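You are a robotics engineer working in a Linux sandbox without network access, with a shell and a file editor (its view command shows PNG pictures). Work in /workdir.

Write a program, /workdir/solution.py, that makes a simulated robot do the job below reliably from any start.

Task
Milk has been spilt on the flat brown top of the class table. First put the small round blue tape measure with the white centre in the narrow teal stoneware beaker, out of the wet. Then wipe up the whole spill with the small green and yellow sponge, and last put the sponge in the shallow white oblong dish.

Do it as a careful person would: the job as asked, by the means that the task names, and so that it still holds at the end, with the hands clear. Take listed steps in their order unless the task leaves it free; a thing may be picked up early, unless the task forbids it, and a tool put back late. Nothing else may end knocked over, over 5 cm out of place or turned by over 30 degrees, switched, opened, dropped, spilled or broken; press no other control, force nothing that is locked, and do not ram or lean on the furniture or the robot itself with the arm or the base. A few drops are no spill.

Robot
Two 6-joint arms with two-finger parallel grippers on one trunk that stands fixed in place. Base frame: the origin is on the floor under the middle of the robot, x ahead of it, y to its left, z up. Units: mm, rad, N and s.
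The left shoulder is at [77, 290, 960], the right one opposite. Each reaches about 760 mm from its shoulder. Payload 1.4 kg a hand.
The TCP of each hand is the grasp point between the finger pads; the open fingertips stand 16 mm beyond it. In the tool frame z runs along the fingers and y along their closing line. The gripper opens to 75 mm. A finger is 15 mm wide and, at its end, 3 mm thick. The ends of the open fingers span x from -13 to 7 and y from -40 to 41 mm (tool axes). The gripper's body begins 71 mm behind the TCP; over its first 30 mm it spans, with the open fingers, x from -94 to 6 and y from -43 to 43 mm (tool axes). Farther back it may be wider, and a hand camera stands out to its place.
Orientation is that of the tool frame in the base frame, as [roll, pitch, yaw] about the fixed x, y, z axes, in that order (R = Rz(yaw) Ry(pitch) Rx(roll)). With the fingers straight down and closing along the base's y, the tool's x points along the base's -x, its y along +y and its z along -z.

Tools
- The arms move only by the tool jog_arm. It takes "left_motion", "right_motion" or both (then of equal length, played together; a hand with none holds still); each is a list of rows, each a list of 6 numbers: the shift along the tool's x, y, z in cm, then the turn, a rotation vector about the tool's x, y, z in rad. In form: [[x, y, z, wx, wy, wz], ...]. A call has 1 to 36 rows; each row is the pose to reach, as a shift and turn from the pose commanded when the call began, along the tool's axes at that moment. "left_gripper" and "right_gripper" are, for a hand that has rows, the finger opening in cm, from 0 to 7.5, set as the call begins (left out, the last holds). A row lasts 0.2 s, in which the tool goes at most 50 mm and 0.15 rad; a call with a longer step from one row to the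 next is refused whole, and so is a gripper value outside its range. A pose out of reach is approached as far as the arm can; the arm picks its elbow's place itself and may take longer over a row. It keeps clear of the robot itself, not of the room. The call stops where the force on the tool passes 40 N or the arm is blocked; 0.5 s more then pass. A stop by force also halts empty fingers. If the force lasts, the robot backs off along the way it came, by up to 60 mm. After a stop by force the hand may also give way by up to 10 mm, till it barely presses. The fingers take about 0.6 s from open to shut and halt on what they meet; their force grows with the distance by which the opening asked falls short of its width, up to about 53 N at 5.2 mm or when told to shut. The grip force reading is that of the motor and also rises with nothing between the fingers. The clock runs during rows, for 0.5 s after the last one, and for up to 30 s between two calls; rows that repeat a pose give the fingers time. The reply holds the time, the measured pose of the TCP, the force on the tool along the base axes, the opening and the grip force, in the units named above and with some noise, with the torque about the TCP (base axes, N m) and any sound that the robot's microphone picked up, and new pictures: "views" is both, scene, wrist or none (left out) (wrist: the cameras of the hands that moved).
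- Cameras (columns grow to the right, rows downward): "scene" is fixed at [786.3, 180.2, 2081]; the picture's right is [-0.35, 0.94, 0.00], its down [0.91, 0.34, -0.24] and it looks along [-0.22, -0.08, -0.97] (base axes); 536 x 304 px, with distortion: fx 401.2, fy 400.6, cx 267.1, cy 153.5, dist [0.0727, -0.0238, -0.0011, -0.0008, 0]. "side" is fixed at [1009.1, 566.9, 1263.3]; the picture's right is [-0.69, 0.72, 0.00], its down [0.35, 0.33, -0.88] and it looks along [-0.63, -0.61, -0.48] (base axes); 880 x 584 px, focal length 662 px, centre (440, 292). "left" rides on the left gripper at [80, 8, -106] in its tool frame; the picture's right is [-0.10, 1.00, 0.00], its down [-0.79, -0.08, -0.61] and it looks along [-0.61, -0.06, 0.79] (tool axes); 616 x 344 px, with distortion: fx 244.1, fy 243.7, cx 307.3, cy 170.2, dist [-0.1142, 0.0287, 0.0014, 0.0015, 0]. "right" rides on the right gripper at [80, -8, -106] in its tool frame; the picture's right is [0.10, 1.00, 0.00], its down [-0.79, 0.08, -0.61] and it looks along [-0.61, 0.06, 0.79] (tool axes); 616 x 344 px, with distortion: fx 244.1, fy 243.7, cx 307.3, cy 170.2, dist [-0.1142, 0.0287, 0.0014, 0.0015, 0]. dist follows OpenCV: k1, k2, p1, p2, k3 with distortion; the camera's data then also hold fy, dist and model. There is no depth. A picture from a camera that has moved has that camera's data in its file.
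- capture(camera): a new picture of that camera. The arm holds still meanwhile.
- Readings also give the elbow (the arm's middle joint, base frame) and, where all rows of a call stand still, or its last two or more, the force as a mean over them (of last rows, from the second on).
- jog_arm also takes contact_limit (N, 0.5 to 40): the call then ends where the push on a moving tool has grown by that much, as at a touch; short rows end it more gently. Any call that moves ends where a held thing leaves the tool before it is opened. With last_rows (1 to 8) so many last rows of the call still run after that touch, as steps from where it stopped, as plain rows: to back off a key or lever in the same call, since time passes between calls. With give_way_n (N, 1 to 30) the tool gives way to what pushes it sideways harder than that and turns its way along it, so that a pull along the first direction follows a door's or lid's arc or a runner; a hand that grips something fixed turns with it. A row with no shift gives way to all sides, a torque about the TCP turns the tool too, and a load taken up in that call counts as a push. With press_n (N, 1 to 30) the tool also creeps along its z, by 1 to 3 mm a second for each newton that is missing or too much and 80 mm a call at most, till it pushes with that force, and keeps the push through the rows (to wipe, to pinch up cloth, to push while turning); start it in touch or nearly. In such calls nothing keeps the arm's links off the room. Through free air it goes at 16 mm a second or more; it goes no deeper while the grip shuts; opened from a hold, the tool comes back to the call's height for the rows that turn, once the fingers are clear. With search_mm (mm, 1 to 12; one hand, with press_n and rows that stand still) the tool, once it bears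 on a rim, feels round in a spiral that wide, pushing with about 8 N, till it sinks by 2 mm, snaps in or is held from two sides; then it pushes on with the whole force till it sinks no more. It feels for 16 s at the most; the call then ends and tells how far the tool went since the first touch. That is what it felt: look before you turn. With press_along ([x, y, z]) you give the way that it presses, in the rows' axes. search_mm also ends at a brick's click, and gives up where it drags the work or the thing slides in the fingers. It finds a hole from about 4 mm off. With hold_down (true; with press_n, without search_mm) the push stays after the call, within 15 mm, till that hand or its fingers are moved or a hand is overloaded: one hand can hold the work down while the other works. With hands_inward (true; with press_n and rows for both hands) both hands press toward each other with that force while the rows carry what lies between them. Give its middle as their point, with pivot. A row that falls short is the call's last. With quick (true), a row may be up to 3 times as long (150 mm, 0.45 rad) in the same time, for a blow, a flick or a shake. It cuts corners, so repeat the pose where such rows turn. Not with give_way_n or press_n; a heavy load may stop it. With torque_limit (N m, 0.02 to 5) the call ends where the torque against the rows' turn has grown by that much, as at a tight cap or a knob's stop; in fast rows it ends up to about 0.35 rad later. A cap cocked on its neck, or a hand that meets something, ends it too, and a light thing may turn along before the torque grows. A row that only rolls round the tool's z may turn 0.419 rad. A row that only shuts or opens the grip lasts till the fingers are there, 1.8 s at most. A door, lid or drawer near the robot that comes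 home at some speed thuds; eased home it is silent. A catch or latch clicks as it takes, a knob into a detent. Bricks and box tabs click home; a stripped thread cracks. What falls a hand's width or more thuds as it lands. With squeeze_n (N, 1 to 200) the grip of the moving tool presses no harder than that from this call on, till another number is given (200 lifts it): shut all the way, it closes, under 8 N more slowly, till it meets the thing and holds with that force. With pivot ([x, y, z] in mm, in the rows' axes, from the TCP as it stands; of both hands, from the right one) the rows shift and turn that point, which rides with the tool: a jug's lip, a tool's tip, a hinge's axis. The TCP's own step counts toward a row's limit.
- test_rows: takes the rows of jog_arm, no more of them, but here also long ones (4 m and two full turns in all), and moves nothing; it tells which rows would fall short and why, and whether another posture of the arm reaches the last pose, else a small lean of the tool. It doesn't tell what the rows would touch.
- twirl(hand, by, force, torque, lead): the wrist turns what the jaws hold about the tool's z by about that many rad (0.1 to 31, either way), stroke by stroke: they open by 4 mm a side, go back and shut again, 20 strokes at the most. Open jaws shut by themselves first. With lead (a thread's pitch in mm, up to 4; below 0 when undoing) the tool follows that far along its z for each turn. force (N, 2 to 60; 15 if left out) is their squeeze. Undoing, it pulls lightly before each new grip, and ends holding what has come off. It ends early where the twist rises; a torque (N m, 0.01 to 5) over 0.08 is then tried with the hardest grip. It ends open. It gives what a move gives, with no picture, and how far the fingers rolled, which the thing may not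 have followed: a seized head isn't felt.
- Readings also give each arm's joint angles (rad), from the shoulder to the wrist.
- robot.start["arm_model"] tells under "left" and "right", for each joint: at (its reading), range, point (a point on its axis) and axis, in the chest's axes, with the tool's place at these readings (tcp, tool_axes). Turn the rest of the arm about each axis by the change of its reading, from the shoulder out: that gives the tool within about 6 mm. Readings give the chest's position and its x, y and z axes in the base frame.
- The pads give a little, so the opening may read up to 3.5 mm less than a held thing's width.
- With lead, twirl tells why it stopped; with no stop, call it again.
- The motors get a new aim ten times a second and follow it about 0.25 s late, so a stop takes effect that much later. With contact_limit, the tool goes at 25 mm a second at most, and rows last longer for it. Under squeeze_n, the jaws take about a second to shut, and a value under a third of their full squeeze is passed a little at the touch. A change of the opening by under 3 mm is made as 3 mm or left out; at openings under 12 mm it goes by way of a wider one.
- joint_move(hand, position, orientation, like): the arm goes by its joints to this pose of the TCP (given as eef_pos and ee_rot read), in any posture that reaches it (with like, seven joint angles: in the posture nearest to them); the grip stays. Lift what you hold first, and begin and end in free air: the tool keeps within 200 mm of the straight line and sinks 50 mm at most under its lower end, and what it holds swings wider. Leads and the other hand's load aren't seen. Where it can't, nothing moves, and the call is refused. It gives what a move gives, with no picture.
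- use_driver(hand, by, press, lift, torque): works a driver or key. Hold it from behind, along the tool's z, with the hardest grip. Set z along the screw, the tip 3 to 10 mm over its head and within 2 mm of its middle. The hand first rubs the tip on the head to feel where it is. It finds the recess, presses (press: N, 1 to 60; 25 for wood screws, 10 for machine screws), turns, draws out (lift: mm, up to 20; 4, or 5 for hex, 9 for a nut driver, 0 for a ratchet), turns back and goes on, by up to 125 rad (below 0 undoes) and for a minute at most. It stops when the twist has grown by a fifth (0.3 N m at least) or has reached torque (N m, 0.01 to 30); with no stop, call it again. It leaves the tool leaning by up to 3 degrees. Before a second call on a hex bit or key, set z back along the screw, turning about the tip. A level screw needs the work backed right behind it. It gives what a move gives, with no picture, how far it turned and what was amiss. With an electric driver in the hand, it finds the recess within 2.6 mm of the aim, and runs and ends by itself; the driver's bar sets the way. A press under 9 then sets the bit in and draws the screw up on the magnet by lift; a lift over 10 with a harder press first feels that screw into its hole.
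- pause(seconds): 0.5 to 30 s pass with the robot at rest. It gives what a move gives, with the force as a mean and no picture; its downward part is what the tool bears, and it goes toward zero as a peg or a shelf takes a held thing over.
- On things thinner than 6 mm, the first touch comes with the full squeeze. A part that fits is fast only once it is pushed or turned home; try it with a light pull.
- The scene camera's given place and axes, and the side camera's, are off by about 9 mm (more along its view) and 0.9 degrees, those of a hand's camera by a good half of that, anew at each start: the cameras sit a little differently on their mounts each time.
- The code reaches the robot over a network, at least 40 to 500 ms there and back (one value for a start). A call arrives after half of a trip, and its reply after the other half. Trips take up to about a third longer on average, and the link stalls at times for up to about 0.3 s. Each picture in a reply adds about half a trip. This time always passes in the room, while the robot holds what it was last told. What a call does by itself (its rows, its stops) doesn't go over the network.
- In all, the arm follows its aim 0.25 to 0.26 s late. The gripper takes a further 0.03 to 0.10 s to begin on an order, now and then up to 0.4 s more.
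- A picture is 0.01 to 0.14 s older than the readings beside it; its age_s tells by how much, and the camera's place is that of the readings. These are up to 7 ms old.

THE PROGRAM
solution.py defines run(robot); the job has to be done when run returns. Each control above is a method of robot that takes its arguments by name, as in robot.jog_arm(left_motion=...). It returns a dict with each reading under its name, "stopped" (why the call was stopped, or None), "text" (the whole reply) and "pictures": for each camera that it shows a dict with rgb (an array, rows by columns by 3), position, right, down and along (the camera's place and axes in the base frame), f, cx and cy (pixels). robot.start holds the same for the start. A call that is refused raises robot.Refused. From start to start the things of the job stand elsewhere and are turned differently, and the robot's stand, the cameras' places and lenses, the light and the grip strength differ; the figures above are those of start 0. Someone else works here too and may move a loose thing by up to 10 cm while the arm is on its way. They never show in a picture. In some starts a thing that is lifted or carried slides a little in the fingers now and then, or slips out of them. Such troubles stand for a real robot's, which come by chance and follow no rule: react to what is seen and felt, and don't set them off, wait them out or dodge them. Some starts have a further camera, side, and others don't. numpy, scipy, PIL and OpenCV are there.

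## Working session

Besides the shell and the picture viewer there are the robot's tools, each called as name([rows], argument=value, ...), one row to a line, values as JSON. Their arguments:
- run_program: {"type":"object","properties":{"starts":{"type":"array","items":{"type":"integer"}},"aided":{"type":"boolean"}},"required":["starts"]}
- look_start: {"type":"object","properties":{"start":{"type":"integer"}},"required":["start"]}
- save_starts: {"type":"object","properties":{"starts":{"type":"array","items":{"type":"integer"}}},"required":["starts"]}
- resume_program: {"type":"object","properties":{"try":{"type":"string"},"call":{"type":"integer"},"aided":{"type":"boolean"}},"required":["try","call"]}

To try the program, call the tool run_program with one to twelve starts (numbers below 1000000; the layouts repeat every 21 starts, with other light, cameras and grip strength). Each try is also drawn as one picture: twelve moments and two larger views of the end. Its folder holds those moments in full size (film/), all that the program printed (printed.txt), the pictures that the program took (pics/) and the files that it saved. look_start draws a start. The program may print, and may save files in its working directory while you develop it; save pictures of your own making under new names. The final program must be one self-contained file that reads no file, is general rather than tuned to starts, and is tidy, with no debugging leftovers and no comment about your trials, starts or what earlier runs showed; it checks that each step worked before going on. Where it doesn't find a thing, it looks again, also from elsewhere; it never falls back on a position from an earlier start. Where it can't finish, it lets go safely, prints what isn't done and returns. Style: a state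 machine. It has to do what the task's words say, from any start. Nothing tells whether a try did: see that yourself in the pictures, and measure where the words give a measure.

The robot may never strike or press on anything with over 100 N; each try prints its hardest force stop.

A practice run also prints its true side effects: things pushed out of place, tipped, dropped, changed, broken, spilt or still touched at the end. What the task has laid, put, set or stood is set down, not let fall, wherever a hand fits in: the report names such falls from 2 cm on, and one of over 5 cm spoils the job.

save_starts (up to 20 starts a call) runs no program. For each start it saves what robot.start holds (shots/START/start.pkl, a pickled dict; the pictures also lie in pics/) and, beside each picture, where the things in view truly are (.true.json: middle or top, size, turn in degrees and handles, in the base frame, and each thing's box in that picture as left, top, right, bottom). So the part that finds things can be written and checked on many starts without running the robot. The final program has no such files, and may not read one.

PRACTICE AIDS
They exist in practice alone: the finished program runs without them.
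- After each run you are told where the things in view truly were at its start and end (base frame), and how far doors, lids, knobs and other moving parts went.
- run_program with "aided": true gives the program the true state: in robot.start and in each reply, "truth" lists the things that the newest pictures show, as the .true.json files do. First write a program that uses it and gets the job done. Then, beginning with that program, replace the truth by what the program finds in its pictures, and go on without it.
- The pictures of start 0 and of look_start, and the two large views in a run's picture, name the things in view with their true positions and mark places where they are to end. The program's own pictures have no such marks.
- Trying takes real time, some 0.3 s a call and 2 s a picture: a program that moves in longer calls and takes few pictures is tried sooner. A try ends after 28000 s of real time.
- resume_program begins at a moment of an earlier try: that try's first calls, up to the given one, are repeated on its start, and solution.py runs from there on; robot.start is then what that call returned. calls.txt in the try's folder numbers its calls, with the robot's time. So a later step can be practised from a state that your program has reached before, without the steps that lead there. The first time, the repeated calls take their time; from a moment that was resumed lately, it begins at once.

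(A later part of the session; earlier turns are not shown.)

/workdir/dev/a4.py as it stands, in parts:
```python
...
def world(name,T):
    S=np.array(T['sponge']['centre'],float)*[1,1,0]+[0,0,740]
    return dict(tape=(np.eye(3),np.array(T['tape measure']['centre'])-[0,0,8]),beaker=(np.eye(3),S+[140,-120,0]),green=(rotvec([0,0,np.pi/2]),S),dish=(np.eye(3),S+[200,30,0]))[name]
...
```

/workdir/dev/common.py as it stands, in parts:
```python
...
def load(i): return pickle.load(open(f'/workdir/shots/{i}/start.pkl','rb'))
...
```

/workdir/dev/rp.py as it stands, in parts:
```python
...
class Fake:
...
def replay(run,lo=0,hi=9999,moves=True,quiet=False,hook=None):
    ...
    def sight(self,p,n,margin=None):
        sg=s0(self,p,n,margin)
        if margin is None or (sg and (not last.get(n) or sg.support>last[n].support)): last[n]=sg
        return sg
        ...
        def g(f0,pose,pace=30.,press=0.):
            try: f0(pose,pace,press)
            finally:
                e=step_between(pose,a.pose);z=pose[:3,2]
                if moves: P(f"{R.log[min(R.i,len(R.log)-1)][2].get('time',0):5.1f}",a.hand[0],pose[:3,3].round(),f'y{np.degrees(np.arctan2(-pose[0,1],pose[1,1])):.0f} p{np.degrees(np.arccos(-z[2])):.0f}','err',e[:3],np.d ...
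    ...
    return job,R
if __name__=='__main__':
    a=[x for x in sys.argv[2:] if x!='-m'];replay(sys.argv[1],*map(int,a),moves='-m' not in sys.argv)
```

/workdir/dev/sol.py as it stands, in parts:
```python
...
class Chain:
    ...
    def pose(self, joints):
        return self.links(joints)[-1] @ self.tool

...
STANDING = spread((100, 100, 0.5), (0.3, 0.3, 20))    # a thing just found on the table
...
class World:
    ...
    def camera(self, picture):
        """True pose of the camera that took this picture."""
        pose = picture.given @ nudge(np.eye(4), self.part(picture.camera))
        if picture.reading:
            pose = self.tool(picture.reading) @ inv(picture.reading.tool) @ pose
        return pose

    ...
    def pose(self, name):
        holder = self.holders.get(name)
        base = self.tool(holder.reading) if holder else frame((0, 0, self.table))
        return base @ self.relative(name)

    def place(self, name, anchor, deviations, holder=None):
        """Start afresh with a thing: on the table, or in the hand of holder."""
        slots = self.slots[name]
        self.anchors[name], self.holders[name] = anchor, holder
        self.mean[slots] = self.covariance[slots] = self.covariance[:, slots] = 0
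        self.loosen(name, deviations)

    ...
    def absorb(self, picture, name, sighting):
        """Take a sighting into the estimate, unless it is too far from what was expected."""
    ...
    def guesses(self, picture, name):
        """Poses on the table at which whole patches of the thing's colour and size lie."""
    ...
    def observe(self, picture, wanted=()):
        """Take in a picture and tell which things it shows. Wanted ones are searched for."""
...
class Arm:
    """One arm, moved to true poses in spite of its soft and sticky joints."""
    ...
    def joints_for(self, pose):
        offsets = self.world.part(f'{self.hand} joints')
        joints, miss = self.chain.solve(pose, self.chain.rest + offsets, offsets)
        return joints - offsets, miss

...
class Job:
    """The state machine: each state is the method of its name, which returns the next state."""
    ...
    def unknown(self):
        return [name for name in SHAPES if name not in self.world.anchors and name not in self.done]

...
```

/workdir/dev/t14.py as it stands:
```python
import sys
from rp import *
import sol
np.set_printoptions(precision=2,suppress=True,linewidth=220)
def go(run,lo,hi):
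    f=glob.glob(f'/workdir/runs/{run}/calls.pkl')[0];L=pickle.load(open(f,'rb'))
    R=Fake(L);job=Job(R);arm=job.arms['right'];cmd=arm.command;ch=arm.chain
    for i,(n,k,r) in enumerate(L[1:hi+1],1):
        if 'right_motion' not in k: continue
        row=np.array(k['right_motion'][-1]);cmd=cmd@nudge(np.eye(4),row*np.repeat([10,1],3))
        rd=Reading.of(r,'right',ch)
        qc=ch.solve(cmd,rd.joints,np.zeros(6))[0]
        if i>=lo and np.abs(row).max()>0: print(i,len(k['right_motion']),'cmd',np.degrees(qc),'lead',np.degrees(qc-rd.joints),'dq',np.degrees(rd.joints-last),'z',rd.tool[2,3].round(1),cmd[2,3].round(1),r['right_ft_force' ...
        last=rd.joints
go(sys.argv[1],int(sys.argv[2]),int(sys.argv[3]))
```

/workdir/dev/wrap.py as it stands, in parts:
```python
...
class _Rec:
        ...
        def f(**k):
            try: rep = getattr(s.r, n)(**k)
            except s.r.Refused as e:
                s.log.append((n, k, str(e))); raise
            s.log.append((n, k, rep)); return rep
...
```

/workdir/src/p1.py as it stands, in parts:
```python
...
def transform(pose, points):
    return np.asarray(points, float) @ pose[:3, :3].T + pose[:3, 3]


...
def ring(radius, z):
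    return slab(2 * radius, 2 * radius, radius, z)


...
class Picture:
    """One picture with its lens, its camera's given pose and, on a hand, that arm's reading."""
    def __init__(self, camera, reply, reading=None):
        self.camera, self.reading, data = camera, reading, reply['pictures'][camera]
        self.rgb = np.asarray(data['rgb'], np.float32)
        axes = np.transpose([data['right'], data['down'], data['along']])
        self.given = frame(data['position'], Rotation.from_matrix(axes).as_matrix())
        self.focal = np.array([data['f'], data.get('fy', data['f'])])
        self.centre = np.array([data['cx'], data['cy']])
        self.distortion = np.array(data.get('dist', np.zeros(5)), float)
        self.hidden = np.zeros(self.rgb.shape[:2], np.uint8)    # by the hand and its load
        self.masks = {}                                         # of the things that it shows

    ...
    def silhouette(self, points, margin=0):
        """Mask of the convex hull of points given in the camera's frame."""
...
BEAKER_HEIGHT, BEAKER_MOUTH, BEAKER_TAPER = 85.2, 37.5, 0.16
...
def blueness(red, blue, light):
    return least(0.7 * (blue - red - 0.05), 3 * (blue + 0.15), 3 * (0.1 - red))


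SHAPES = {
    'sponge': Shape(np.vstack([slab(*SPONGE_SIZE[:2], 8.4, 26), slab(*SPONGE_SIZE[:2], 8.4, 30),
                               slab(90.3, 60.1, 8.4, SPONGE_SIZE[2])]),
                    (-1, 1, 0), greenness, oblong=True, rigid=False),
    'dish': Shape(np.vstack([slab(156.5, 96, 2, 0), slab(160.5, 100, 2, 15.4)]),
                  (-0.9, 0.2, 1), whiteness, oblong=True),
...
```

run_program(starts=[100,101,102,103,104,105,106,107,108,109,110,111], aided=true)

```text
start 100: the program ran to its end; ended at 217 s after 102 calls; force stops 0; side effects: none; picture: runs/022_start100/film.png
truly, at the start (base frame, mm): tape measure middle [410.0, -185.0, 748.0], turned 8.0 degrees; stoneware beaker middle [650.0, -50.0, 783.0], turned 0.0 degrees; sponge middle [510.0, 70.0, 756.0]; wool soap dish top [710.0, 100.0, 746.0], turned 0.0 degrees; cotton reel middle [479.0, -67.0, 763.0], turned -25.0 degrees; punch needle pack middle [552.0, -211.0, 752.0], turned -35.0 degrees
truly, at the end (base frame, mm): tape measure middle [650.0, -49.0, 759.0], turned -13.0 degrees; stoneware beaker middle [651.0, -50.0, 783.0], turned 0.0 degrees; sponge middle [709.0, 97.0, 762.0]; wool soap dish top [710.0, 100.0, 746.0], turned 0.0 degrees; punch needle pack middle [552.0, -211.0, 752.0], turned -35.0 degrees; cotton reel middle [479.0, -67.0, 763.0], turned -25.0 degrees; yarn ball middle [699.0, -285.0, 780.0], turned -15.0 degrees; yarn ball middle [674.0, -175.0, 780.0], turned 10.0 degrees; marker pen middle [585.0, -73.0, 749.0], turned -60.0 degrees
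truly, parts that move: straw mobile turns from -90 (shut) to 90 (open) degrees: 0 at the start, 0 to 0 on the way, 0 at the end
PICK_TAPE: the tape is not seen where it was
103 calls None

start 101: the program ran to its end; ended at 192 s after 94 calls; force stops 0; side effects: none; picture: runs/022_start101/film.png
truly, at the start (base frame, mm): tape measure middle [395.0, -174.0, 748.0], turned 16.0 degrees; stoneware beaker middle [650.0, -50.0, 783.0], turned 0.0 degrees; sponge middle [510.0, 70.0, 756.0]; wool soap dish top [710.0, 100.0, 746.0], turned 0.0 degrees; cotton reel middle [479.0, -67.0, 763.0], turned -25.0 degrees; punch needle pack middle [552.0, -211.0, 752.0], turned -35.0 degrees
truly, at the end (base frame, mm): tape measure middle [650.0, -50.0, 759.0], turned 65.0 degrees; stoneware beaker middle [650.0, -50.0, 783.0], turned 0.0 degrees; sponge middle [702.0, 97.0, 762.0]; wool soap dish top [710.0, 100.0, 746.0], turned 0.0 degrees; punch needle pack middle [552.0, -211.0, 752.0], turned -35.0 degrees; cotton reel middle [479.0, -67.0, 763.0], turned -25.0 degrees; yarn ball middle [699.0, -285.0, 780.0], turned -15.0 degrees; yarn ball middle [674.0, -175.0, 780.0], turned 10.0 degrees; marker pen middle [585.0, -73.0, 749.0], turned -60.0 degrees
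truly, parts that move: straw mobile turns from -90 (shut) to 90 (open) degrees: 0 at the start, 0 to 0 on the way, 0 at the end
95 calls None

start 102: the program ran to its end; ended at 224 s after 99 calls; force stops 0; side effects: none; picture: runs/022_start102/film.png
truly, at the start (base frame, mm): tape measure middle [391.0, -172.0, 748.0], turned 94.0 degrees; stoneware beaker middle [650.0, -50.0, 783.0], turned 0.0 degrees; sponge middle [510.0, 70.0, 756.0]; wool soap dish top [710.0, 100.0, 746.0], turned 0.0 degrees; cotton reel middle [479.0, -67.0, 763.0], turned -25.0 degrees; punch needle pack middle [552.0, -211.0, 752.0], turned -35.0 degrees; marker pen middle [585.0, -73.0, 749.0], turned -60.0 degrees; yarn ball middle [674.0, -175.0, 780.0], turned 10.0 degrees
truly, at the end (base frame, mm): tape measure middle [649.0, -50.0, 759.0], turned 95.0 degrees; stoneware beaker middle [650.0, -50.0, 783.0], turned 0.0 degrees; sponge middle [710.0, 95.0, 762.0]; wool soap dish top [710.0, 100.0, 746.0], turned 0.0 degrees; punch needle pack middle [552.0, -211.0, 752.0], turned -35.0 degrees; cotton reel middle [479.0, -67.0, 763.0], turned -25.0 degrees; yarn ball middle [699.0, -285.0, 780.0], turned -15.0 degrees; yarn ball middle [674.0, -175.0, 780.0], turned 10.0 degrees; marker pen middle [585.0, -73.0, 749.0], turned -60.0 degrees
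truly, parts that move: straw mobile turns from -90 (shut) to 90 (open) degrees: 0 at the start, 0 to 0 on the way, 0 at the end
100 calls None

start 103: the program ran to its end; ended at 208 s after 103 calls; force stops 0; side effects: none; picture: runs/022_start103/film.png
truly, at the start (base frame, mm): tape measure middle [395.0, -239.0, 748.0], turned 162.0 degrees; stoneware beaker middle [650.0, -100.0, 783.0], turned 0.0 degrees; sponge middle [510.0, 20.0, 756.0]; wool soap dish top [710.0, 50.0, 746.0], turned 0.0 degrees; cotton reel middle [479.0, -117.0, 763.0], turned -25.0 degrees; punch needle pack middle [552.0, -261.0, 752.0], turned -35.0 degrees; marker pen middle [585.0, -123.0, 749.0], turned -60.0 degrees
truly, at the end (base frame, mm): tape measure middle [650.0, -100.0, 761.0], turned -166.0 degrees; stoneware beaker middle [650.0, -100.0, 783.0], turned 0.0 degrees; sponge middle [703.0, 47.0, 762.0]; wool soap dish top [710.0, 50.0, 746.0], turned 0.0 degrees; punch needle pack middle [552.0, -261.0, 752.0], turned -35.0 degrees; cotton reel middle [479.0, -117.0, 763.0], turned -25.0 degrees; marker pen middle [585.0, -123.0, 749.0], turned -60.0 degrees; yarn ball middle [674.0, -225.0, 780.0], turned 10.0 degrees; yarn ball middle [699.0, -335.0, 780.0], turned -15.0 degrees
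truly, parts that move: straw mobile turns from -90 (shut) to 90 (open) degrees: 0 at the start, 0 to 0 on the way, 0 at the end
PICK_TAPE: the tape has moved
104 calls None

start 104: the program ran to its end; ended at 210 s after 102 calls; force stops 0; side effects: none; picture: runs/022_start104/film.png
truly, at the start (base frame, mm): tape measure middle [404.0, -177.0, 748.0], turned 93.0 degrees; stoneware beaker middle [650.0, -50.0, 783.0], turned 0.0 degrees; sponge middle [510.0, 70.0, 756.0]; wool soap dish top [710.0, 100.0, 746.0], turned 0.0 degrees; cotton reel middle [479.0, -67.0, 763.0], turned -25.0 degrees
truly, at the end (base frame, mm): tape measure middle [651.0, -50.0, 760.0], turned 100.0 degrees; stoneware beaker middle [650.0, -50.0, 783.0], turned 0.0 degrees; sponge middle [710.0, 98.0, 762.0]; wool soap dish top [710.0, 100.0, 746.0], turned 0.0 degrees; punch needle pack middle [552.0, -211.0, 752.0], turned -35.0 degrees; cotton reel middle [479.0, -67.0, 763.0], turned -25.0 degrees; yarn ball middle [699.0, -285.0, 780.0], turned -15.0 degrees; marker pen middle [585.0, -73.0, 749.0], turned -60.0 degrees; yarn ball middle [674.0, -175.0, 780.0], turned 10.0 degrees
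truly, parts that move: straw mobile turns from -90 (shut) to 90 (open) degrees: 0 at the start, 0 to 0 on the way, 0 at the end
103 calls None

start 105: the program ran to its end; ended at 208 s after 100 calls; force stops 0; side effects: none; picture: runs/022_start105/film.png
truly, at the start (base frame, mm): tape measure middle [394.0, -165.0, 748.0], turned -143.0 degrees; stoneware beaker middle [650.0, -50.0, 783.0], turned 0.0 degrees; sponge middle [510.0, 70.0, 756.0]; wool soap dish top [710.0, 100.0, 746.0], turned 0.0 degrees; cotton reel middle [479.0, -67.0, 763.0], turned -25.0 degrees; punch needle pack middle [552.0, -211.0, 752.0], turned -35.0 degrees
truly, at the end (base frame, mm): tape measure middle [649.0, -50.0, 760.0], turned -161.0 degrees; stoneware beaker middle [650.0, -50.0, 783.0], turned 0.0 degrees; sponge middle [703.0, 98.0, 762.0]; wool soap dish top [710.0, 100.0, 746.0], turned 0.0 degrees; punch needle pack middle [552.0, -211.0, 752.0], turned -35.0 degrees; cotton reel middle [479.0, -67.0, 763.0], turned -25.0 degrees; yarn ball middle [699.0, -285.0, 780.0], turned -15.0 degrees; yarn ball middle [674.0, -175.0, 780.0], turned 10.0 degrees; marker pen middle [585.0, -73.0, 749.0], turned -60.0 degrees
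truly, parts that move: straw mobile turns from -90 (shut) to 90 (open) degrees: 0 at the start, 0 to 0 on the way, 0 at the end
101 calls None

start 106: the program ran to its end; ended at 182 s after 87 calls; force stops 0; side effects: none; picture: runs/022_start106/film.png
truly, at the start (base frame, mm): tape measure middle [408.0, -194.0, 748.0], turned 111.0 degrees; stoneware beaker middle [650.0, -50.0, 783.0], turned 0.0 degrees; sponge middle [510.0, 70.0, 756.0]; wool soap dish top [710.0, 100.0, 746.0], turned 0.0 degrees; cotton reel middle [479.0, -67.0, 763.0], turned -25.0 degrees; punch needle pack middle [552.0, -211.0, 752.0], turned -35.0 degrees
truly, at the end (base frame, mm): tape measure middle [649.0, -52.0, 758.0], turned 111.0 degrees; stoneware beaker middle [648.0, -52.0, 783.0], turned 2.0 degrees; sponge middle [705.0, 97.0, 762.0]; wool soap dish top [710.0, 100.0, 746.0], turned 0.0 degrees; punch needle pack middle [552.0, -211.0, 752.0], turned -35.0 degrees; cotton reel middle [479.0, -67.0, 763.0], turned -25.0 degrees; yarn ball middle [699.0, -285.0, 780.0], turned -15.0 degrees; yarn ball middle [674.0, -175.0, 780.0], turned 10.0 degrees; marker pen middle [585.0, -73.0, 749.0], turned -60.0 degrees
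truly, parts that move: straw mobile turns from -90 (shut) to 90 (open) degrees: 0 at the start, 0 to 0 on the way, 0 at the end
88 calls None

start 107: the program ran to its end; ended at 188 s after 94 calls; force stops 0; side effects: none; picture: runs/022_start107/film.png
truly, at the start (base frame, mm): tape measure middle [416.0, -160.0, 748.0], turned -4.0 degrees; stoneware beaker middle [650.0, -50.0, 783.0], turned 0.0 degrees; sponge middle [510.0, 70.0, 756.0]; wool soap dish top [710.0, 100.0, 746.0], turned 0.0 degrees; cotton reel middle [479.0, -67.0, 763.0], turned -25.0 degrees; punch needle pack middle [552.0, -211.0, 752.0], turned -35.0 degrees; marker pen middle [585.0, -73.0, 749.0], turned -60.0 degrees
truly, at the end (base frame, mm): tape measure middle [649.0, -50.0, 759.0], turned 33.0 degrees; stoneware beaker middle [650.0, -50.0, 783.0], turned 0.0 degrees; sponge middle [713.0, 98.0, 762.0]; wool soap dish top [710.0, 100.0, 746.0], turned 0.0 degrees; punch needle pack middle [552.0, -211.0, 752.0], turned -35.0 degrees; cotton reel middle [479.0, -67.0, 763.0], turned -25.0 degrees; yarn ball middle [699.0, -285.0, 780.0], turned -15.0 degrees; yarn ball middle [674.0, -175.0, 780.0], turned 10.0 degrees; marker pen middle [585.0, -73.0, 749.0], turned -60.0 degrees
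truly, parts that move: straw mobile turns from -90 (shut) to 90 (open) degrees: 0 at the start, 0 to 0 on the way, 0 at the end
95 calls None

start 108: the program ran to its end; ended at 238 s after 104 calls; force stops 0; side effects: none; picture: runs/022_start108/film.png
truly, at the start (base frame, mm): tape measure middle [398.0, -191.0, 748.0], turned -76.0 degrees; stoneware beaker middle [650.0, -50.0, 783.0], turned 0.0 degrees; sponge middle [510.0, 70.0, 756.0]; wool soap dish top [710.0, 100.0, 746.0], turned 0.0 degrees; cotton reel middle [479.0, -67.0, 763.0], turned -25.0 degrees; punch needle pack middle [552.0, -211.0, 752.0], turned -35.0 degrees
truly, at the end (base frame, mm): tape measure middle [649.0, -50.0, 759.0], turned -110.0 degrees; stoneware beaker middle [650.0, -50.0, 783.0], turned 0.0 degrees; sponge middle [711.0, 100.0, 762.0]; wool soap dish top [710.0, 100.0, 746.0], turned 0.0 degrees; punch needle pack middle [552.0, -211.0, 752.0], turned -35.0 degrees; cotton reel middle [479.0, -67.0, 763.0], turned -25.0 degrees; yarn ball middle [699.0, -285.0, 780.0], turned -15.0 degrees; yarn ball middle [674.0, -175.0, 780.0], turned 10.0 degrees; marker pen middle [585.0, -73.0, 749.0], turned -60.0 degrees
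truly, parts that move: straw mobile turns from -90 (shut) to 90 (open) degrees: 0 at the start, 0 to 0 on the way, 0 at the end
PICK_TAPE: the tape has moved
105 calls None

start 109: the program ran to its end; ended at 221 s after 103 calls; force stops 0; side effects: none; picture: runs/022_start109/film.png
truly, at the start (base frame, mm): tape measure middle [401.0, -163.0, 748.0], turned 119.0 degrees; stoneware beaker middle [650.0, -50.0, 783.0], turned 0.0 degrees; sponge middle [510.0, 70.0, 756.0]; wool soap dish top [710.0, 100.0, 746.0], turned 0.0 degrees; cotton reel middle [479.0, -67.0, 763.0], turned -25.0 degrees; punch needle pack middle [552.0, -211.0, 752.0], turned -35.0 degrees; marker pen middle [585.0, -73.0, 749.0], turned -60.0 degrees
truly, at the end (base frame, mm): tape measure middle [650.0, -51.0, 759.0], turned 125.0 degrees; stoneware beaker middle [650.0, -50.0, 783.0], turned 0.0 degrees; sponge middle [703.0, 99.0, 762.0]; wool soap dish top [710.0, 100.0, 746.0], turned 0.0 degrees; punch needle pack middle [552.0, -211.0, 752.0], turned -35.0 degrees; cotton reel middle [479.0, -67.0, 763.0], turned -25.0 degrees; yarn ball middle [699.0, -285.0, 780.0], turned -15.0 degrees; yarn ball middle [674.0, -175.0, 780.0], turned 10.0 degrees; marker pen middle [585.0, -73.0, 749.0], turned -60.0 degrees
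truly, parts that move: straw mobile turns from -90 (shut) to 90 (open) degrees: 0 at the start, 0 to 0 on the way, 0 at the end
PICK_TAPE: the tape is not seen where it was
104 calls None

start 110: the program ran to its end; ended at 202 s after 94 calls; force stops 0; side effects: none; picture: runs/022_start110/film.png
truly, at the start (base frame, mm): tape measure middle [399.0, -163.0, 748.0], turned 75.0 degrees; stoneware beaker middle [650.0, -50.0, 783.0], turned 0.0 degrees; sponge middle [510.0, 70.0, 756.0]; wool soap dish top [710.0, 100.0, 746.0], turned 0.0 degrees; cotton reel middle [479.0, -67.0, 763.0], turned -25.0 degrees; punch needle pack middle [552.0, -211.0, 752.0], turned -35.0 degrees
truly, at the end (base frame, mm): tape measure middle [650.0, -50.0, 760.0], turned 31.0 degrees; stoneware beaker middle [650.0, -50.0, 783.0], turned 0.0 degrees; sponge middle [707.0, 95.0, 762.0]; wool soap dish top [710.0, 100.0, 746.0], turned 0.0 degrees; punch needle pack middle [552.0, -211.0, 752.0], turned -35.0 degrees; cotton reel middle [479.0, -67.0, 763.0], turned -25.0 degrees; yarn ball middle [699.0, -285.0, 780.0], turned -15.0 degrees; yarn ball middle [674.0, -175.0, 780.0], turned 10.0 degrees; marker pen middle [585.0, -73.0, 749.0], turned -60.0 degrees
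truly, parts that move: straw mobile turns from -90 (shut) to 90 (open) degrees: 0 at the start, 0 to 0 on the way, 0 at the end
95 calls None

start 111: the program ran to its end; ended at 196 s after 99 calls; force stops 0; side effects: none; picture: runs/022_start111/film.png
truly, at the start (base frame, mm): tape measure middle [396.0, -182.0, 748.0], turned -53.0 degrees; stoneware beaker middle [650.0, -50.0, 783.0], turned 0.0 degrees; sponge middle [510.0, 70.0, 756.0]; wool soap dish top [710.0, 100.0, 746.0], turned 0.0 degrees; cotton reel middle [479.0, -67.0, 763.0], turned -25.0 degrees; punch needle pack middle [552.0, -211.0, 752.0], turned -35.0 degrees; marker pen middle [585.0, -73.0, 749.0], turned -60.0 degrees; yarn ball middle [674.0, -175.0, 780.0], turned 10.0 degrees
truly, at the end (base frame, mm): tape measure middle [650.0, -50.0, 759.0], turned -21.0 degrees; stoneware beaker middle [650.0, -50.0, 783.0], turned 0.0 degrees; sponge middle [705.0, 98.0, 762.0]; wool soap dish top [710.0, 100.0, 746.0], turned 0.0 degrees; punch needle pack middle [552.0, -211.0, 752.0], turned -35.0 degrees; cotton reel middle [479.0, -67.0, 763.0], turned -25.0 degrees; yarn ball middle [699.0, -285.0, 780.0], turned -15.0 degrees; yarn ball middle [674.0, -175.0, 780.0], turned 10.0 degrees; marker pen middle [585.0, -73.0, 749.0], turned -60.0 degrees
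truly, parts that move: straw mobile turns from -90 (shut) to 90 (open) degrees: 0 at the start, 0 to 0 on the way, 0 at the end
100 calls None
```

```bash
cd /workdir && cp dev/sol.py dev/good_022.py && cd dev && python3 sum.py 022 | cut -c1-330; echo; python3 rp.py 022_start106 14 28 | cut -c1-200
```

```text
## 022_start100 103 | 8 tape moved [ 410. -185.  748.] -> [ 402. -132.  748.] | 36 tape released at [650. -49. 759.] from [643. -52. 824.] | 92 sponge released at [709.  97. 762.] from [704.  97. 772.]
## 022_start101 95 | 24 tape released at [650. -50. 759.] from [645. -52. 828.] | 48 sponge slid [-13.   8.  -1.] gap 28.8 | 84 sponge released at [702.  97. 762.] from [703.  97. 766.]
## 022_start102 100 | 31 tape released at [649. -50. 759.] from [645. -51. 831.] | 89 sponge released at [710.  95. 762.] from [708.  96. 769.]
## 022_start103 104 | 10 tape moved [ 395. -239.  748.] -> [ 424. -217.  748.] | 38 tape released at [ 650. -100.  761.] from [ 650. -100.  831.] | 93 sponge released at [703.  47. 762.] from [700.  48. 772.]
## 022_start104 103 | 21 tape slid [-3.  0. -8.] gap 51.8 | 33 tape released at [651. -50. 760.] from [646. -51. 827.] | 92 sponge released at [710.  98. 762.] from [708.  98. 771.]
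## 022_start105 101 | 31 tape released at [649. -50. 760.] from [644. -51. 831.] | 90 sponge released at [703.  98. 762.] from [701.  99. 766.]
## 022_start106 88 | 14 tape slid [ 5. -2.  4.] gap 51.0 | 23 tape released at [649. -52. 759.] from [645. -52. 815.] | 77 sponge released at [705.  97. 762.] from [701.  97. 772.]
## 022_start107 95 | 26 tape released at [649. -50. 759.] from [646. -51. 826.] | 84 sponge released at [713.  98. 762.] from [710.  99. 766.]
## 022_start108 105 | 8 tape moved [ 398. -191.  748.] -> [ 418. -129.  748.] | 38 tape released at [649. -50. 759.] from [646. -51. 826.] | 94 sponge released at [711. 100. 762.] from [710. 100. 764.]
## 022_start109 104 | 8 tape moved [ 401. -163.  748.] -> [408. -95. 748.] | 36 tape released at [650. -51. 759.] from [648. -52. 822.] | 93 sponge released at [703.  99. 762.] from [701. 100. 770.]
## 022_start110 95 | 28 tape released at [650. -50. 760.] from [646. -50. 825.] | 84 sponge released at [707.  95. 762.] from [703.  96. 773.]
## 022_start111 100 | 30 tape released at [650. -50. 759.] from [647. -51. 831.] | 89 sponge released at [705.  98. 762.] from [703.  99. 767.]

 14  26.9 r [558. -88. 933.] y23 p37 err [-0.4 -1.9 -1.2] [-0.  0. -0.] gap 51.0 
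 15    look r  |SP 0.4/1.00/1.0 [-12.8  -3.2  -1.8] |DI 0.9/0.86/1.0 [-14.5  -6.5  -4.1] |BE 0.7/0.82/1.0 [-15.7  -6.   -2.1] |TA 0.7/1.00/0.9 [-11.5  -4.8  -3.3]
 16  29.6 r [613. -65. 884.] y23 p37 err [ 0.2 -1.3 -0.5] [-0. -0. -0.] gap 51.0 
 17    look r  |DI 0.9/0.83/0.9 [-13.1  -6.7  -4.3] |BE 0.5/0.87/1.0 [-14.   -7.1  -2.3] |TA 0.7/1.00/0.9 [-9.9 -5.3 -3.8]
 18  33.0 r [631. -59. 850.] y23 p37 err [-0.6  0.2  0.3] [0. 0. 0.] gap 51.0 
 19    look r  |DI 0.8/0.88/0.9 [-12.1  -6.6  -4.6] |BE 0.6/0.78/1.0 [-13.1  -6.8  -2.5] |TA 0.7/0.96/0.9 [-9.6 -5.4 -3.5]
 20  35.6 r [632. -59. 840.] y23 p37 err [-1.3 -0.3 -1.9] [-0.  0.  0.] gap 51.0 
 21  36.8 r [632. -59. 830.] y23 p37 err [-2.1 -1.3 -9.9] [-0.  1. -0.] gap 51.0 
 22    look r  |DI 0.7/0.92/1.0 [-11.6  -6.4  -4.8] |BE 0.7/0.80/1.0 [-13.   -7.   -2.8] |ta 0.7/0.44/0.5 
 25  42.5 r [632. -59. 855.] y23 p37 err [ 3.4  1.2 12.8] [ 0. -1. -0.] gap 39.8 
 26  44.1 r [602. -72. 915.] y23 p38 err [-1.5  0.1 -4.5] [-0.  1. -0.] gap 39.8 
 27 == CHECK_TAPE
 28  49.2 r [ 330. -330.  977.] y-0 p0 err [-0.6  0.3 -0.5] [ 0.  0. -0.] gap 74.8 
```

```bash
cd /workdir && cat dev/pm.py; ls runs/022_start100/ runs/022_start100/film; ls runs/022_start100/pics | tail -8
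```

```text
import sys,cv2,numpy as np,glob
d=sys.argv[1]; cols=int(sys.argv[2]); sc=float(sys.argv[3]); ims=[]
names=[]
for n in sys.argv[4:]: names+=sorted(glob.glob(f'/workdir/runs/{d}*/pics/{n}*.png'))
for f in names:
    im=cv2.imread(f); k=sc*616/im.shape[1]
    im=cv2.resize(im,None,fx=k,fy=k,interpolation=cv2.INTER_AREA if k<1 else cv2.INTER_CUBIC)
    cv2.putText(im,f.split('/')[-3][8:]+' '+f.split('/')[-1][:-4],(5,15),0,.5,(0,255,255),1); ims.append(im)
H=max(i.shape[0] for i in ims);W=max(i.shape[1] for i in ims)
ims=[cv2.copyMakeBorder(i,0,H-i.shape[0],0,W-i.shape[1],0) for i in ims]
while len(ims)%cols: ims.append(np.zeros_like(ims[0]))
cv2.imwrite('/workdir/dev/m.png',np.vstack([np.hstack(ims[i:i+cols]) for i in range(0,len(ims),cols)]))
runs/022_start100/:
calls.pkl
calls.txt
film
film.png
pics
printed.txt
solution.py

runs/022_start100/film:
00_0s.png
01_20s.png
02_38s.png
03_57s.png
04_75s.png
05_83s.png
06_95s.png
07_112s.png
08_138s.png
09_169s.png
10_201s.png
11_217s.png
111_left.json
111_left.png
113_left.json
113_left.png
128_left.json
128_left.png
130_scene.json
130_scene.png
```

```bash
cd /workdir/dev && python3 t14.py 022_start106 16 25; cat > t16.py <<'E'
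import sys,io,contextlib
from rp import *
import sol
np.set_printoptions(precision=2,suppress=True,linewidth=220)
for d in sorted(glob.glob('/workdir/runs/022*')):
    run=d.split('/')[-1];f0=Arm.descend;m0=Arm.move
    def desc(self,pose):
        if self.load!='tape': raise End
        def mv(s,p,pace=30.,press=0.):
            q0=s.reading.joints;g=s.joints_for(p)[0];l0=s.lead;z0=s.pose[2,3]
            m0(s,p,pace,press)
            print(run[9:],'want dz',round(p[2,3]-z0),'err',round(s.pose[2,3]-p[2,3]),'want dq',np.degrees(g-q0)[1:4],'got',np.degrees(s.reading.joints-q0)[1:4],'lead0',np.degrees(l0)[1:4],'lead1',np.degrees(s.lead)[1:4])
        Arm.move=mv
        try: f0(self,pose)
        finally: Arm.move=m0
        raise End
    Arm.descend=desc
    replay(run,quiet=True);Arm.descend=f0
E
python3 t16.py | grep want
```

```text
16 5 cmd [23.4  56.   48.06 35.41 87.98 -4.31] lead [-0.09  0.6  -0.42  0.4  -0.54 -0.12] dq [ -0.23  18.51 -21.43   2.12  -0.06  -0.17] z 898.7 895.2 [-7.0, -4.0, -1.6]
17 1 cmd [23.4  56.   48.05 35.41 87.98 -4.31] lead [-0.09  0.6  -0.42  0.29 -0.54 -0.12] dq [0.   0.   0.   0.11 0.   0.  ] z 898.7 895.2 [-7.6, -4.7, -1.8]
18 9 cmd [23.15 64.02 40.48 34.9  87.92 -3.86] lead [-0.05  0.59 -0.32  0.12 -0.08  0.26] dq [-0.29  8.02 -7.68 -0.34 -0.52  0.06] z 865.9 861.5 [-9.5, -3.5, -0.4]
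19 1 cmd [23.15 64.02 40.48 34.9  87.92 -3.86] lead [-0.05  0.59 -0.32  0.12 -0.08  0.26] dq [0. 0. 0. 0. 0. 0.] z 866.0 861.5 [-9.1, -3.0, -1.1]
20 5 cmd [23.12 65.02 41.32 33.25 88.44 -3.82] lead [-0.09  0.22  0.81 -0.84  0.26  0.19] dq [ 0.    1.38 -0.29 -0.69  0.17  0.11] z 854.1 848.8 [-1.3, 0.2, 0.5]
21 3 cmd [23.12 64.4  43.58 30.59 88.49 -4.23] lead [-0.09 -0.97  0.21 -0.3   0.2  -0.11] dq [ 0.    0.57  2.86 -3.21  0.11 -0.11] z 836.1 846.4 [7.4, 2.8, -0.5]
22 1 cmd [23.12 64.4  43.58 30.59 88.49 -4.23] lead [-0.09 -0.97  0.21 -0.3   0.2  -0.11] dq [0. 0. 0. 0. 0. 0.] z 836.1 846.4 [6.7, 4.3, -1.1]
23 3 cmd [23.12 64.4  43.58 30.58 88.49 -4.23] lead [-0.09 -0.92  0.09 -0.64  0.2  -0.11] dq [ 0.   -0.06  0.11  0.34  0.    0.  ] z 836.3 846.4 [-4.3, -2.6, -2.4]
24 3 cmd [23.12 64.4  43.58 30.59 88.49 -4.23] lead [-0.09 -0.97  0.26 -0.41  0.2  -0.11] dq [ 0.    0.06 -0.17 -0.23  0.    0.  ] z 837.3 846.4 [3.8, 1.9, 0.0]
25 6 cmd [23.05 63.64 37.7  36.91 87.91 -4.3 ] lead [-0.16 -0.19  1.37 -0.56 -0.38 -0.17] dq [ 0.   -1.55 -6.99  6.47  0.    0.  ] z 885.6 879.5 [-6.5, -2.6, 0.0]
```

```bash
cd /workdir && cat > dev/fm.py <<'E'
"""first and last film frames of each run, cropped round the work: fm.py RUNPREFIX..."""
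import sys,glob,cv2,numpy as np
ims=[]
for d in [x for p in sys.argv[1:] for x in sorted(glob.glob(f'/workdir/runs/{p}*'))]:
    fs=sorted(glob.glob(d+'/pics/*scene.png'));im=cv2.imread(fs[-1])
    im=cv2.resize(im[130:304,130:380],None,fx=1.8,fy=1.8,interpolation=cv2.INTER_CUBIC)
    cv2.putText(im,d.split('/')[-1],(5,18),0,.6,(0,255,255),2);ims.append(im)
while len(ims)%4: ims.append(ims[0]*0)
cv2.imwrite('/workdir/dev/m.png',np.vstack([np.hstack(ims[i:i+4]) for i in range(0,len(ims),4)]))
E
python3 dev/fm.py 022
```

```text
(no output)
```

View /workdir/dev/m.png

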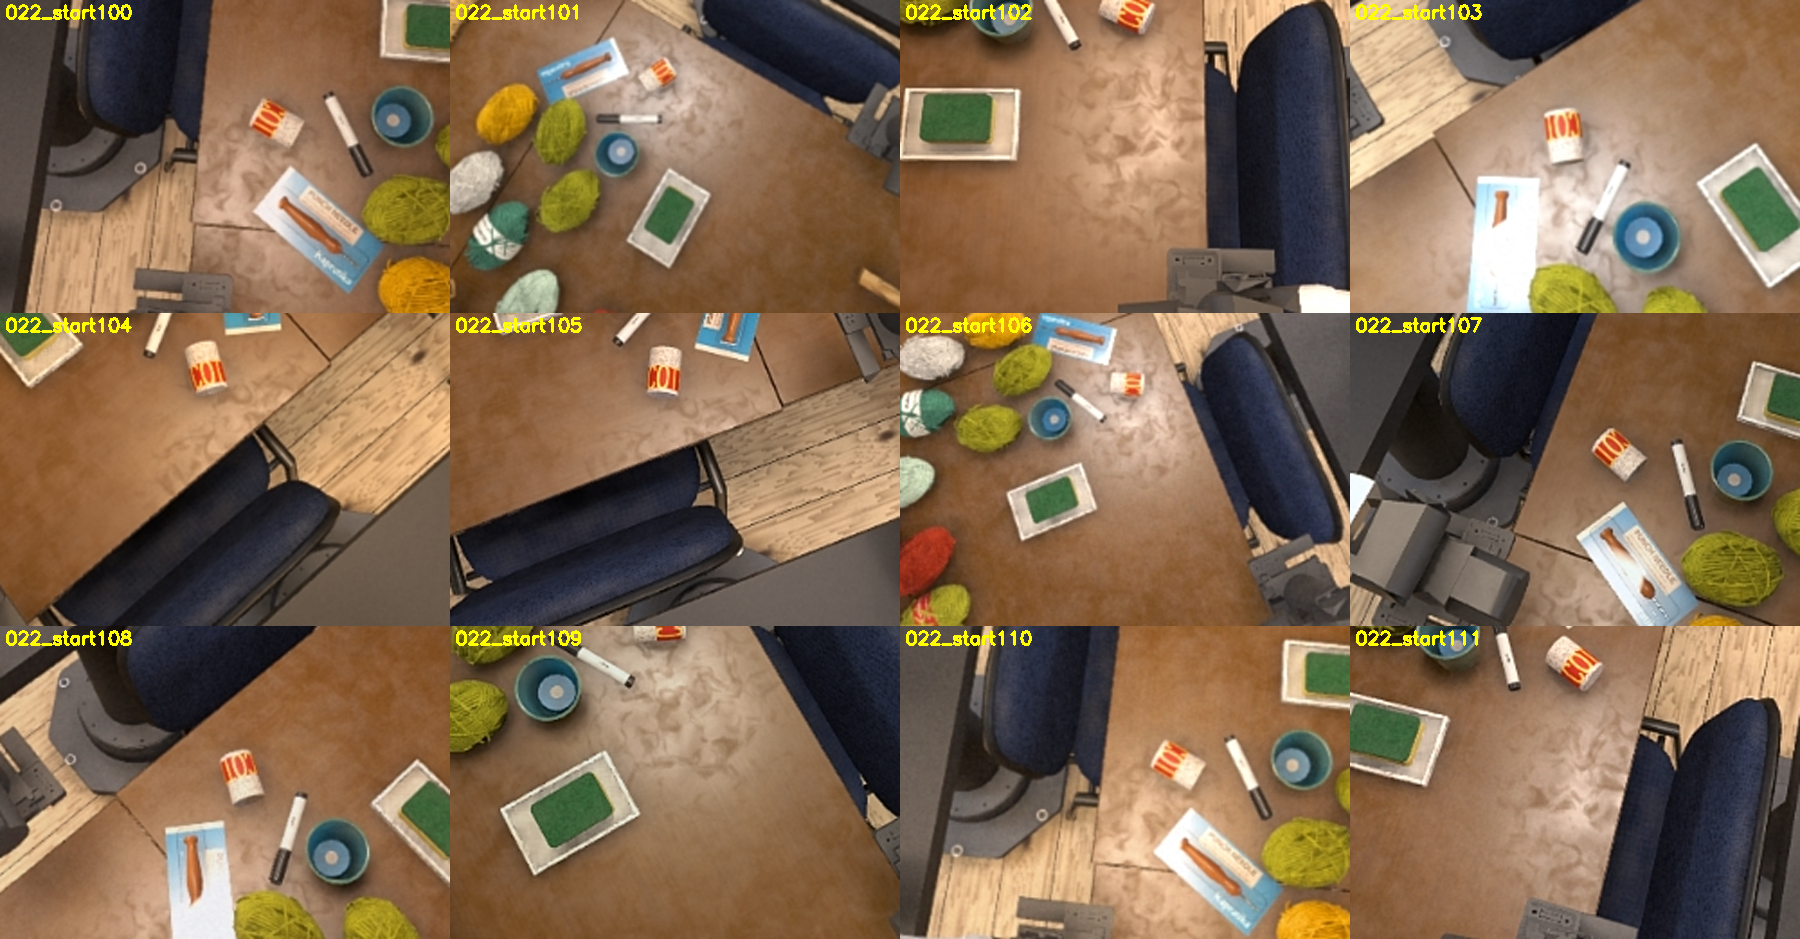

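```bash
cd /workdir && head -c 600 runs/022_start100/pics/000_scene.json; cat > dev/fm.py <<'E'
"""top-down before/after of each run: fm.py RUNPREFIX..."""
import sys,glob,json,cv2,numpy as np
def top(f):
    c=json.load(open(f[:-3]+'json'));im=cv2.imread(f)
    x,y=np.meshgrid(np.arange(810,420,-1.7),np.arange(360,-160,-1.7),indexing='ij')
    P=np.stack([x,y,np.full_like(x,740)],-1).reshape(-1,3)-c['position']
    P=P@np.transpose([c['right'],c['down'],c['along']])
    K=np.array([[c['f'],0,c['cx']],[0,c.get('fy',c['f']),c['cy']],[0,0,1.]])
    px=cv2.projectPoints(P,np.zeros(3),np.zeros(3),K,np.array(c.get('dist',[0]*5),float))[0].reshape(*x.shape,2).astype(np.float32)
    return cv2.remap(im,px[...,0],px[...,1],cv2.INTER_CUBIC)
ims=[]
for d in [x for p in sys.argv[1:] for x in sorted(glob.glob(f'/workdir/runs/{p}*'))]:
    fs=sorted(glob.glob(d+'/pics/*scene.png'));im=np.hstack([top(fs[0]),top(fs[-1])])
    cv2.putText(im,d.split('/')[-1],(5,18),0,.6,(0,255,255),2);ims.append(cv2.copyMakeBorder(im,0,4,0,8,0))
while len(ims)%3: ims.append(ims[0]*0)
cv2.imwrite('/workdir/dev/m.png',np.vstack([np.hstack(ims[i:i+3]) for i in range(0,len(ims),3)]))
E
python3 dev/fm.py 022
```

```text
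{"position": [447.9, -196.5, 1830.9], "right": [0.9957, 0.0927, 0.0], "down": [0.0902, -0.9682, -0.2333], "along": [-0.0216, 0.2323, -0.9724], "f": 401.2, "cx": 267.1, "cy": 153.5, "fy": 400.6, "dist": [0.0727, -0.0238, -0.0011, -0.0008, 0], "model": "radial", "age_s": 0.095}
```

View /workdir/dev/m.png

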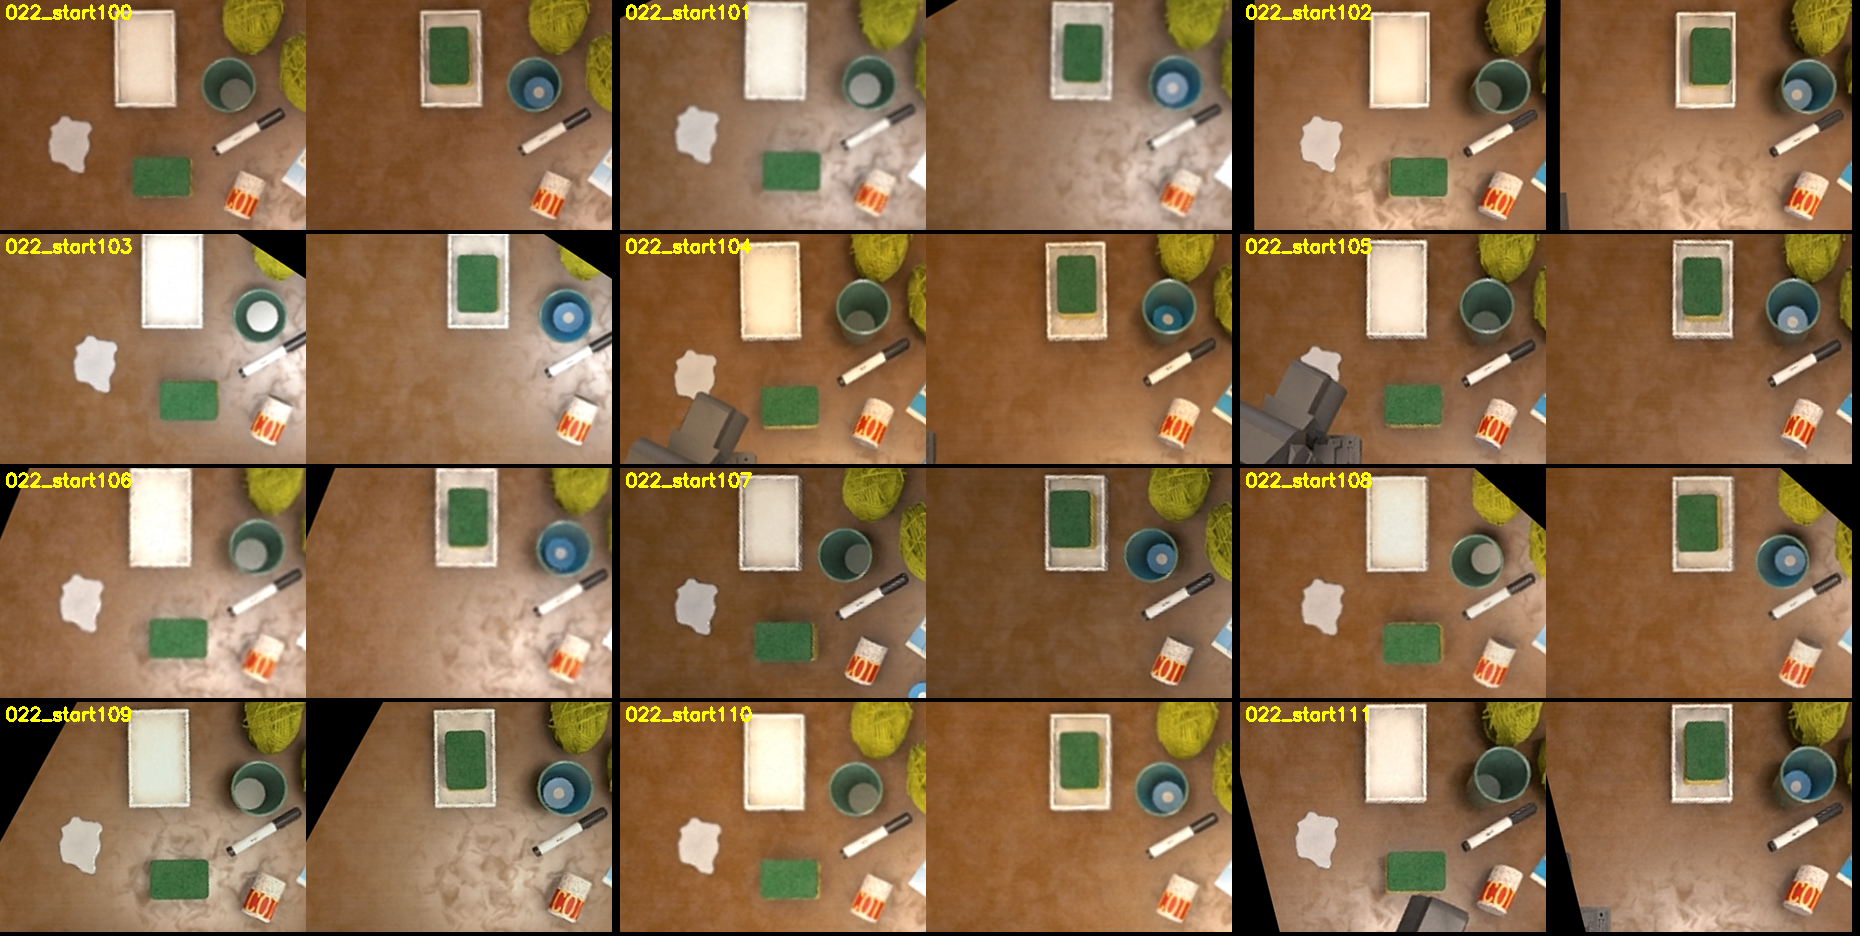

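```bash
cd /workdir/dev && cat > t17.py <<'E'
from rp import *
np.set_printoptions(precision=2,suppress=True,linewidth=220)
seen=set();out=[]
for d in sorted(glob.glob('/workdir/runs/0[12]*/calls.pkl'))[::-1]:
    st=d.split('_')[-1].split('/')[0]
    if st in seen: continue
    L=pickle.load(open(d,'rb'));caps=[x[2] for x in L if x[0]=='capture']
    if len(caps)<3: continue
    seen.add(st)
    job=Job(Fake(L));w=job.world
    p0=Picture('scene',L[0][2]);w.observe(p0,list(SHAPES))
    for h,a in job.arms.items(): w.observe(Picture(h,L[0][2],a.reading),job.unknown())
    if 'beaker' not in w.anchors: print(st,'no beaker');continue
    p1=Picture('scene',caps[-1]);w.observe(p1);r=[]
    for p in (p0,p1):
        m=p.silhouette(transform(inv(w.camera(p))@w.pose('beaker'),ring(BEAKER_MOUTH,BEAKER_HEIGHT)))>0
        b=blueness(p.red,p.blue,p.light)[m];r+=[np.mean(b>.12),np.percentile(b,90)]
    out.append(r+[int(st[5:])])
out=np.array(out);print(len(out));print(out[np.argsort(out[:,3])][:6]);print(out[np.argsort(-out[:,1])][:6])
E
python3 t17.py
```

```text
start103 no beaker
start2 no beaker
start18 no beaker
start25 no beaker
start22 no beaker
start21 no beaker
start12 no beaker
26
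[[  0.    -0.19   0.55   0.27 110.  ]
 [  0.    -0.14   0.72   0.33 100.  ]
 [  0.    -0.01   0.68   0.35 105.  ]
 [  0.    -0.11   0.48   0.36  24.  ]
 [  0.    -0.13   0.47   0.36 102.  ]
 [  0.    -0.12   0.8    0.38  52.  ]]
[[  0.     0.04   0.83   0.41  35.  ]
 [  0.     0.02   0.87   0.51  47.  ]
 [  0.    -0.     0.92   0.66  26.  ]
 [  0.    -0.     0.86   0.58   7.  ]
 [  0.    -0.01   0.68   0.35 105.  ]
 [  0.    -0.03   0.76   0.44 101.  ]]
```

```bash
cd /workdir/dev && cat > t18.py <<'E'
import io,contextlib
from rp import *
from multiprocessing import Pool
def one(d):
    run=d.split('/')[-1];rec=[]
    def hook(job,R,p):
        sg=p.sightings.get('beaker')
        rec.append((p.camera[0],'beaker' in p.seen,sg))
        if len(rec)>13: raise End
    with contextlib.redirect_stdout(io.StringIO()): replay(run,quiet=True,hook=hook)
    return run[9:]+' '+' '.join((c.upper() if s else c)+(f'{100*g.support:.0f}'+('' if g.visible>.8 else "'")+('' if g.colour>.75 else 'c') if g else '-') for c,s,g in rec)
if __name__=='__main__':
    for s in Pool(4).map(one,sorted(glob.glob('/workdir/runs/022*')+glob.glob('/workdir/runs/019*'))): print(s)
E
python3 t18.py
```

```text
18 s94c l- r17c R85 R77' R89' r- r- r- R75 R84' R70' R89' s44
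2 s92c l- r29c R82 R77' r100' r- r- R79' R87' r63' r- r- R79'
35 S99 l- r94' R80' R79' r42' r- r- R72 R82' R73'
52 S89 l81' R92 R80' R72 R69' r- r- R82 R86' R72' R78' s56 s56
7 S92 l100' R100' R84' R81 r62' r- r- R85' R86' R70' R76' S86 S88
9 S76 l- R96' R89' r- r- r- R77' R82' r62' r- r- R76 R78'
100 S96 l73' r- r90' R77' r64' r- R82' r89' r- r- r- R77 R79'
101 S99 l- R96' R100' R88' R96' r- r- R85 R82' R82' R74' s60 S65
102 S76 l- R93' r90' R88' r67' r- r- R74 R82' R69' R83' S82 S82
103 s100c l- r- R89 R91' R90' r- r- R78' R89' r95' r- r- R90
104 S88 l- R89' R83' R93' r88' r- r- R70' R84' R74' R76' S71 S74
105 S83 l- r- r90' R96' r47' r- r- R82 R83' R73' R75' S74 S78
106 S90 l100' r- r100' R97' r- r- r- R82' R87' R78' R80' s79c s78c
107 S78 l- r- R82' r89' r- r- r- R78 R82' R79' R79' S74 S75
108 S99 l- R95' r89' r100' r- r- R80' r- r- r- r- R85 R80'
109 S100 l- r39'c R100' R85' r- r- r85' R78 r65' r- r- R80 R74'
110 S92 l- r100' R85' R90' r100'c r- r- R88 R84' R75' R80' S69 S69
111 S89 l- R96' R97' r- r- r- r- R83 R79' R73' R74' S83 S90
```

```bash
cd /workdir/dev && cat > t19.py <<'E'
import io,contextlib,copy
from rp import *
from multiprocessing import Pool
def one(d):
    run=d.split('/')[-1];pics=[]
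    with contextlib.redirect_stdout(io.StringIO()): job,R=replay(run,quiet=True,hook=lambda j,R,p:pics.append((p,j.world.mean.copy(),j.world.covariance.copy(),'tape' in j.done or R.i>45)))
    w=job.world;true=w.pose('beaker')[:2,3];T=[];F=[]
    for p,m,c,late in pics:
        best=0
        w.mean,w.covariance=m.copy(),c.copy()
        for g in w.guesses(p,'beaker'):
            t=copy.copy(w);t.mean,t.covariance=m.copy(),c.copy();t.anchors,t.holders=dict(w.anchors),dict(w.holders)
            t.place('beaker',g,STANDING);s=t.sight(p,'beaker',margin=15)
            if s and s.visible>.8 and s.colour>.75 and t.absorb(p,'beaker',s):
                if norm(t.pose('beaker')[:2,3]-true)<25: best=max(best,s.support)
                else: F.append((round(s.support,2),tuple(t.pose('beaker')[:2,3].round(-1).astype(int).tolist())))
        if best and p.reading: T.append(round(100*best))
    return f'{run[9:]} {T} false {[(float(a),b) for a,b in sorted(F)[-2:]]}'
if __name__=='__main__':
    for s in Pool(4).map(one,sorted(glob.glob('/workdir/runs/022*'))): print(s)
E
python3 t19.py
```

```text
100 [84, 100, 85, 83, 81, 90, 99] false [(0.26, (500, 70)), (0.31, (690, 70))]
101 [85, 100, 89, 81, 94, 90, 99] false [(0.43, (690, 120)), (0.44, (690, 120))]
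102 [71, 100, 88, 84, 93, 87, 99] false [(0.36, (670, -130)), (0.39, (690, 90))]
103 [93, 92, 93, 81, 75, 79, 86, 88, 94] false [(0.31, (670, -170)), (0.4, (660, -170))]
104 [100, 90, 93, 94, 100] false [(0.26, (700, -80)), (0.33, (680, -80))]
105 [81, 97, 82, 96, 94, 94] false [(0.29, (670, -50)), (0.38, (680, 100))]
106 [100, 90, 89, 90, 100] false [(0.42, (890, -170)), (0.43, (690, 90))]
107 [79, 100, 85, 84, 96, 96, 99] false [(0.33, (510, 60)), (0.33, (650, -140))]
108 [86, 99, 79, 80, 89, 90, 100] false [(0.99, (660, -60)), (1.0, (660, -60))]
109 [78, 87, 99, 78, 79, 82, 99] false [(0.46, (850, -260)), (0.47, (840, -260))]
110 [86, 39, 89, 96, 96, 96] false [(0.36, (660, -70)), (0.36, (700, 90))]
111 [87, 85, 80, 86, 92, 99] false [(0.38, (670, -140)), (0.39, (690, 110))]
```

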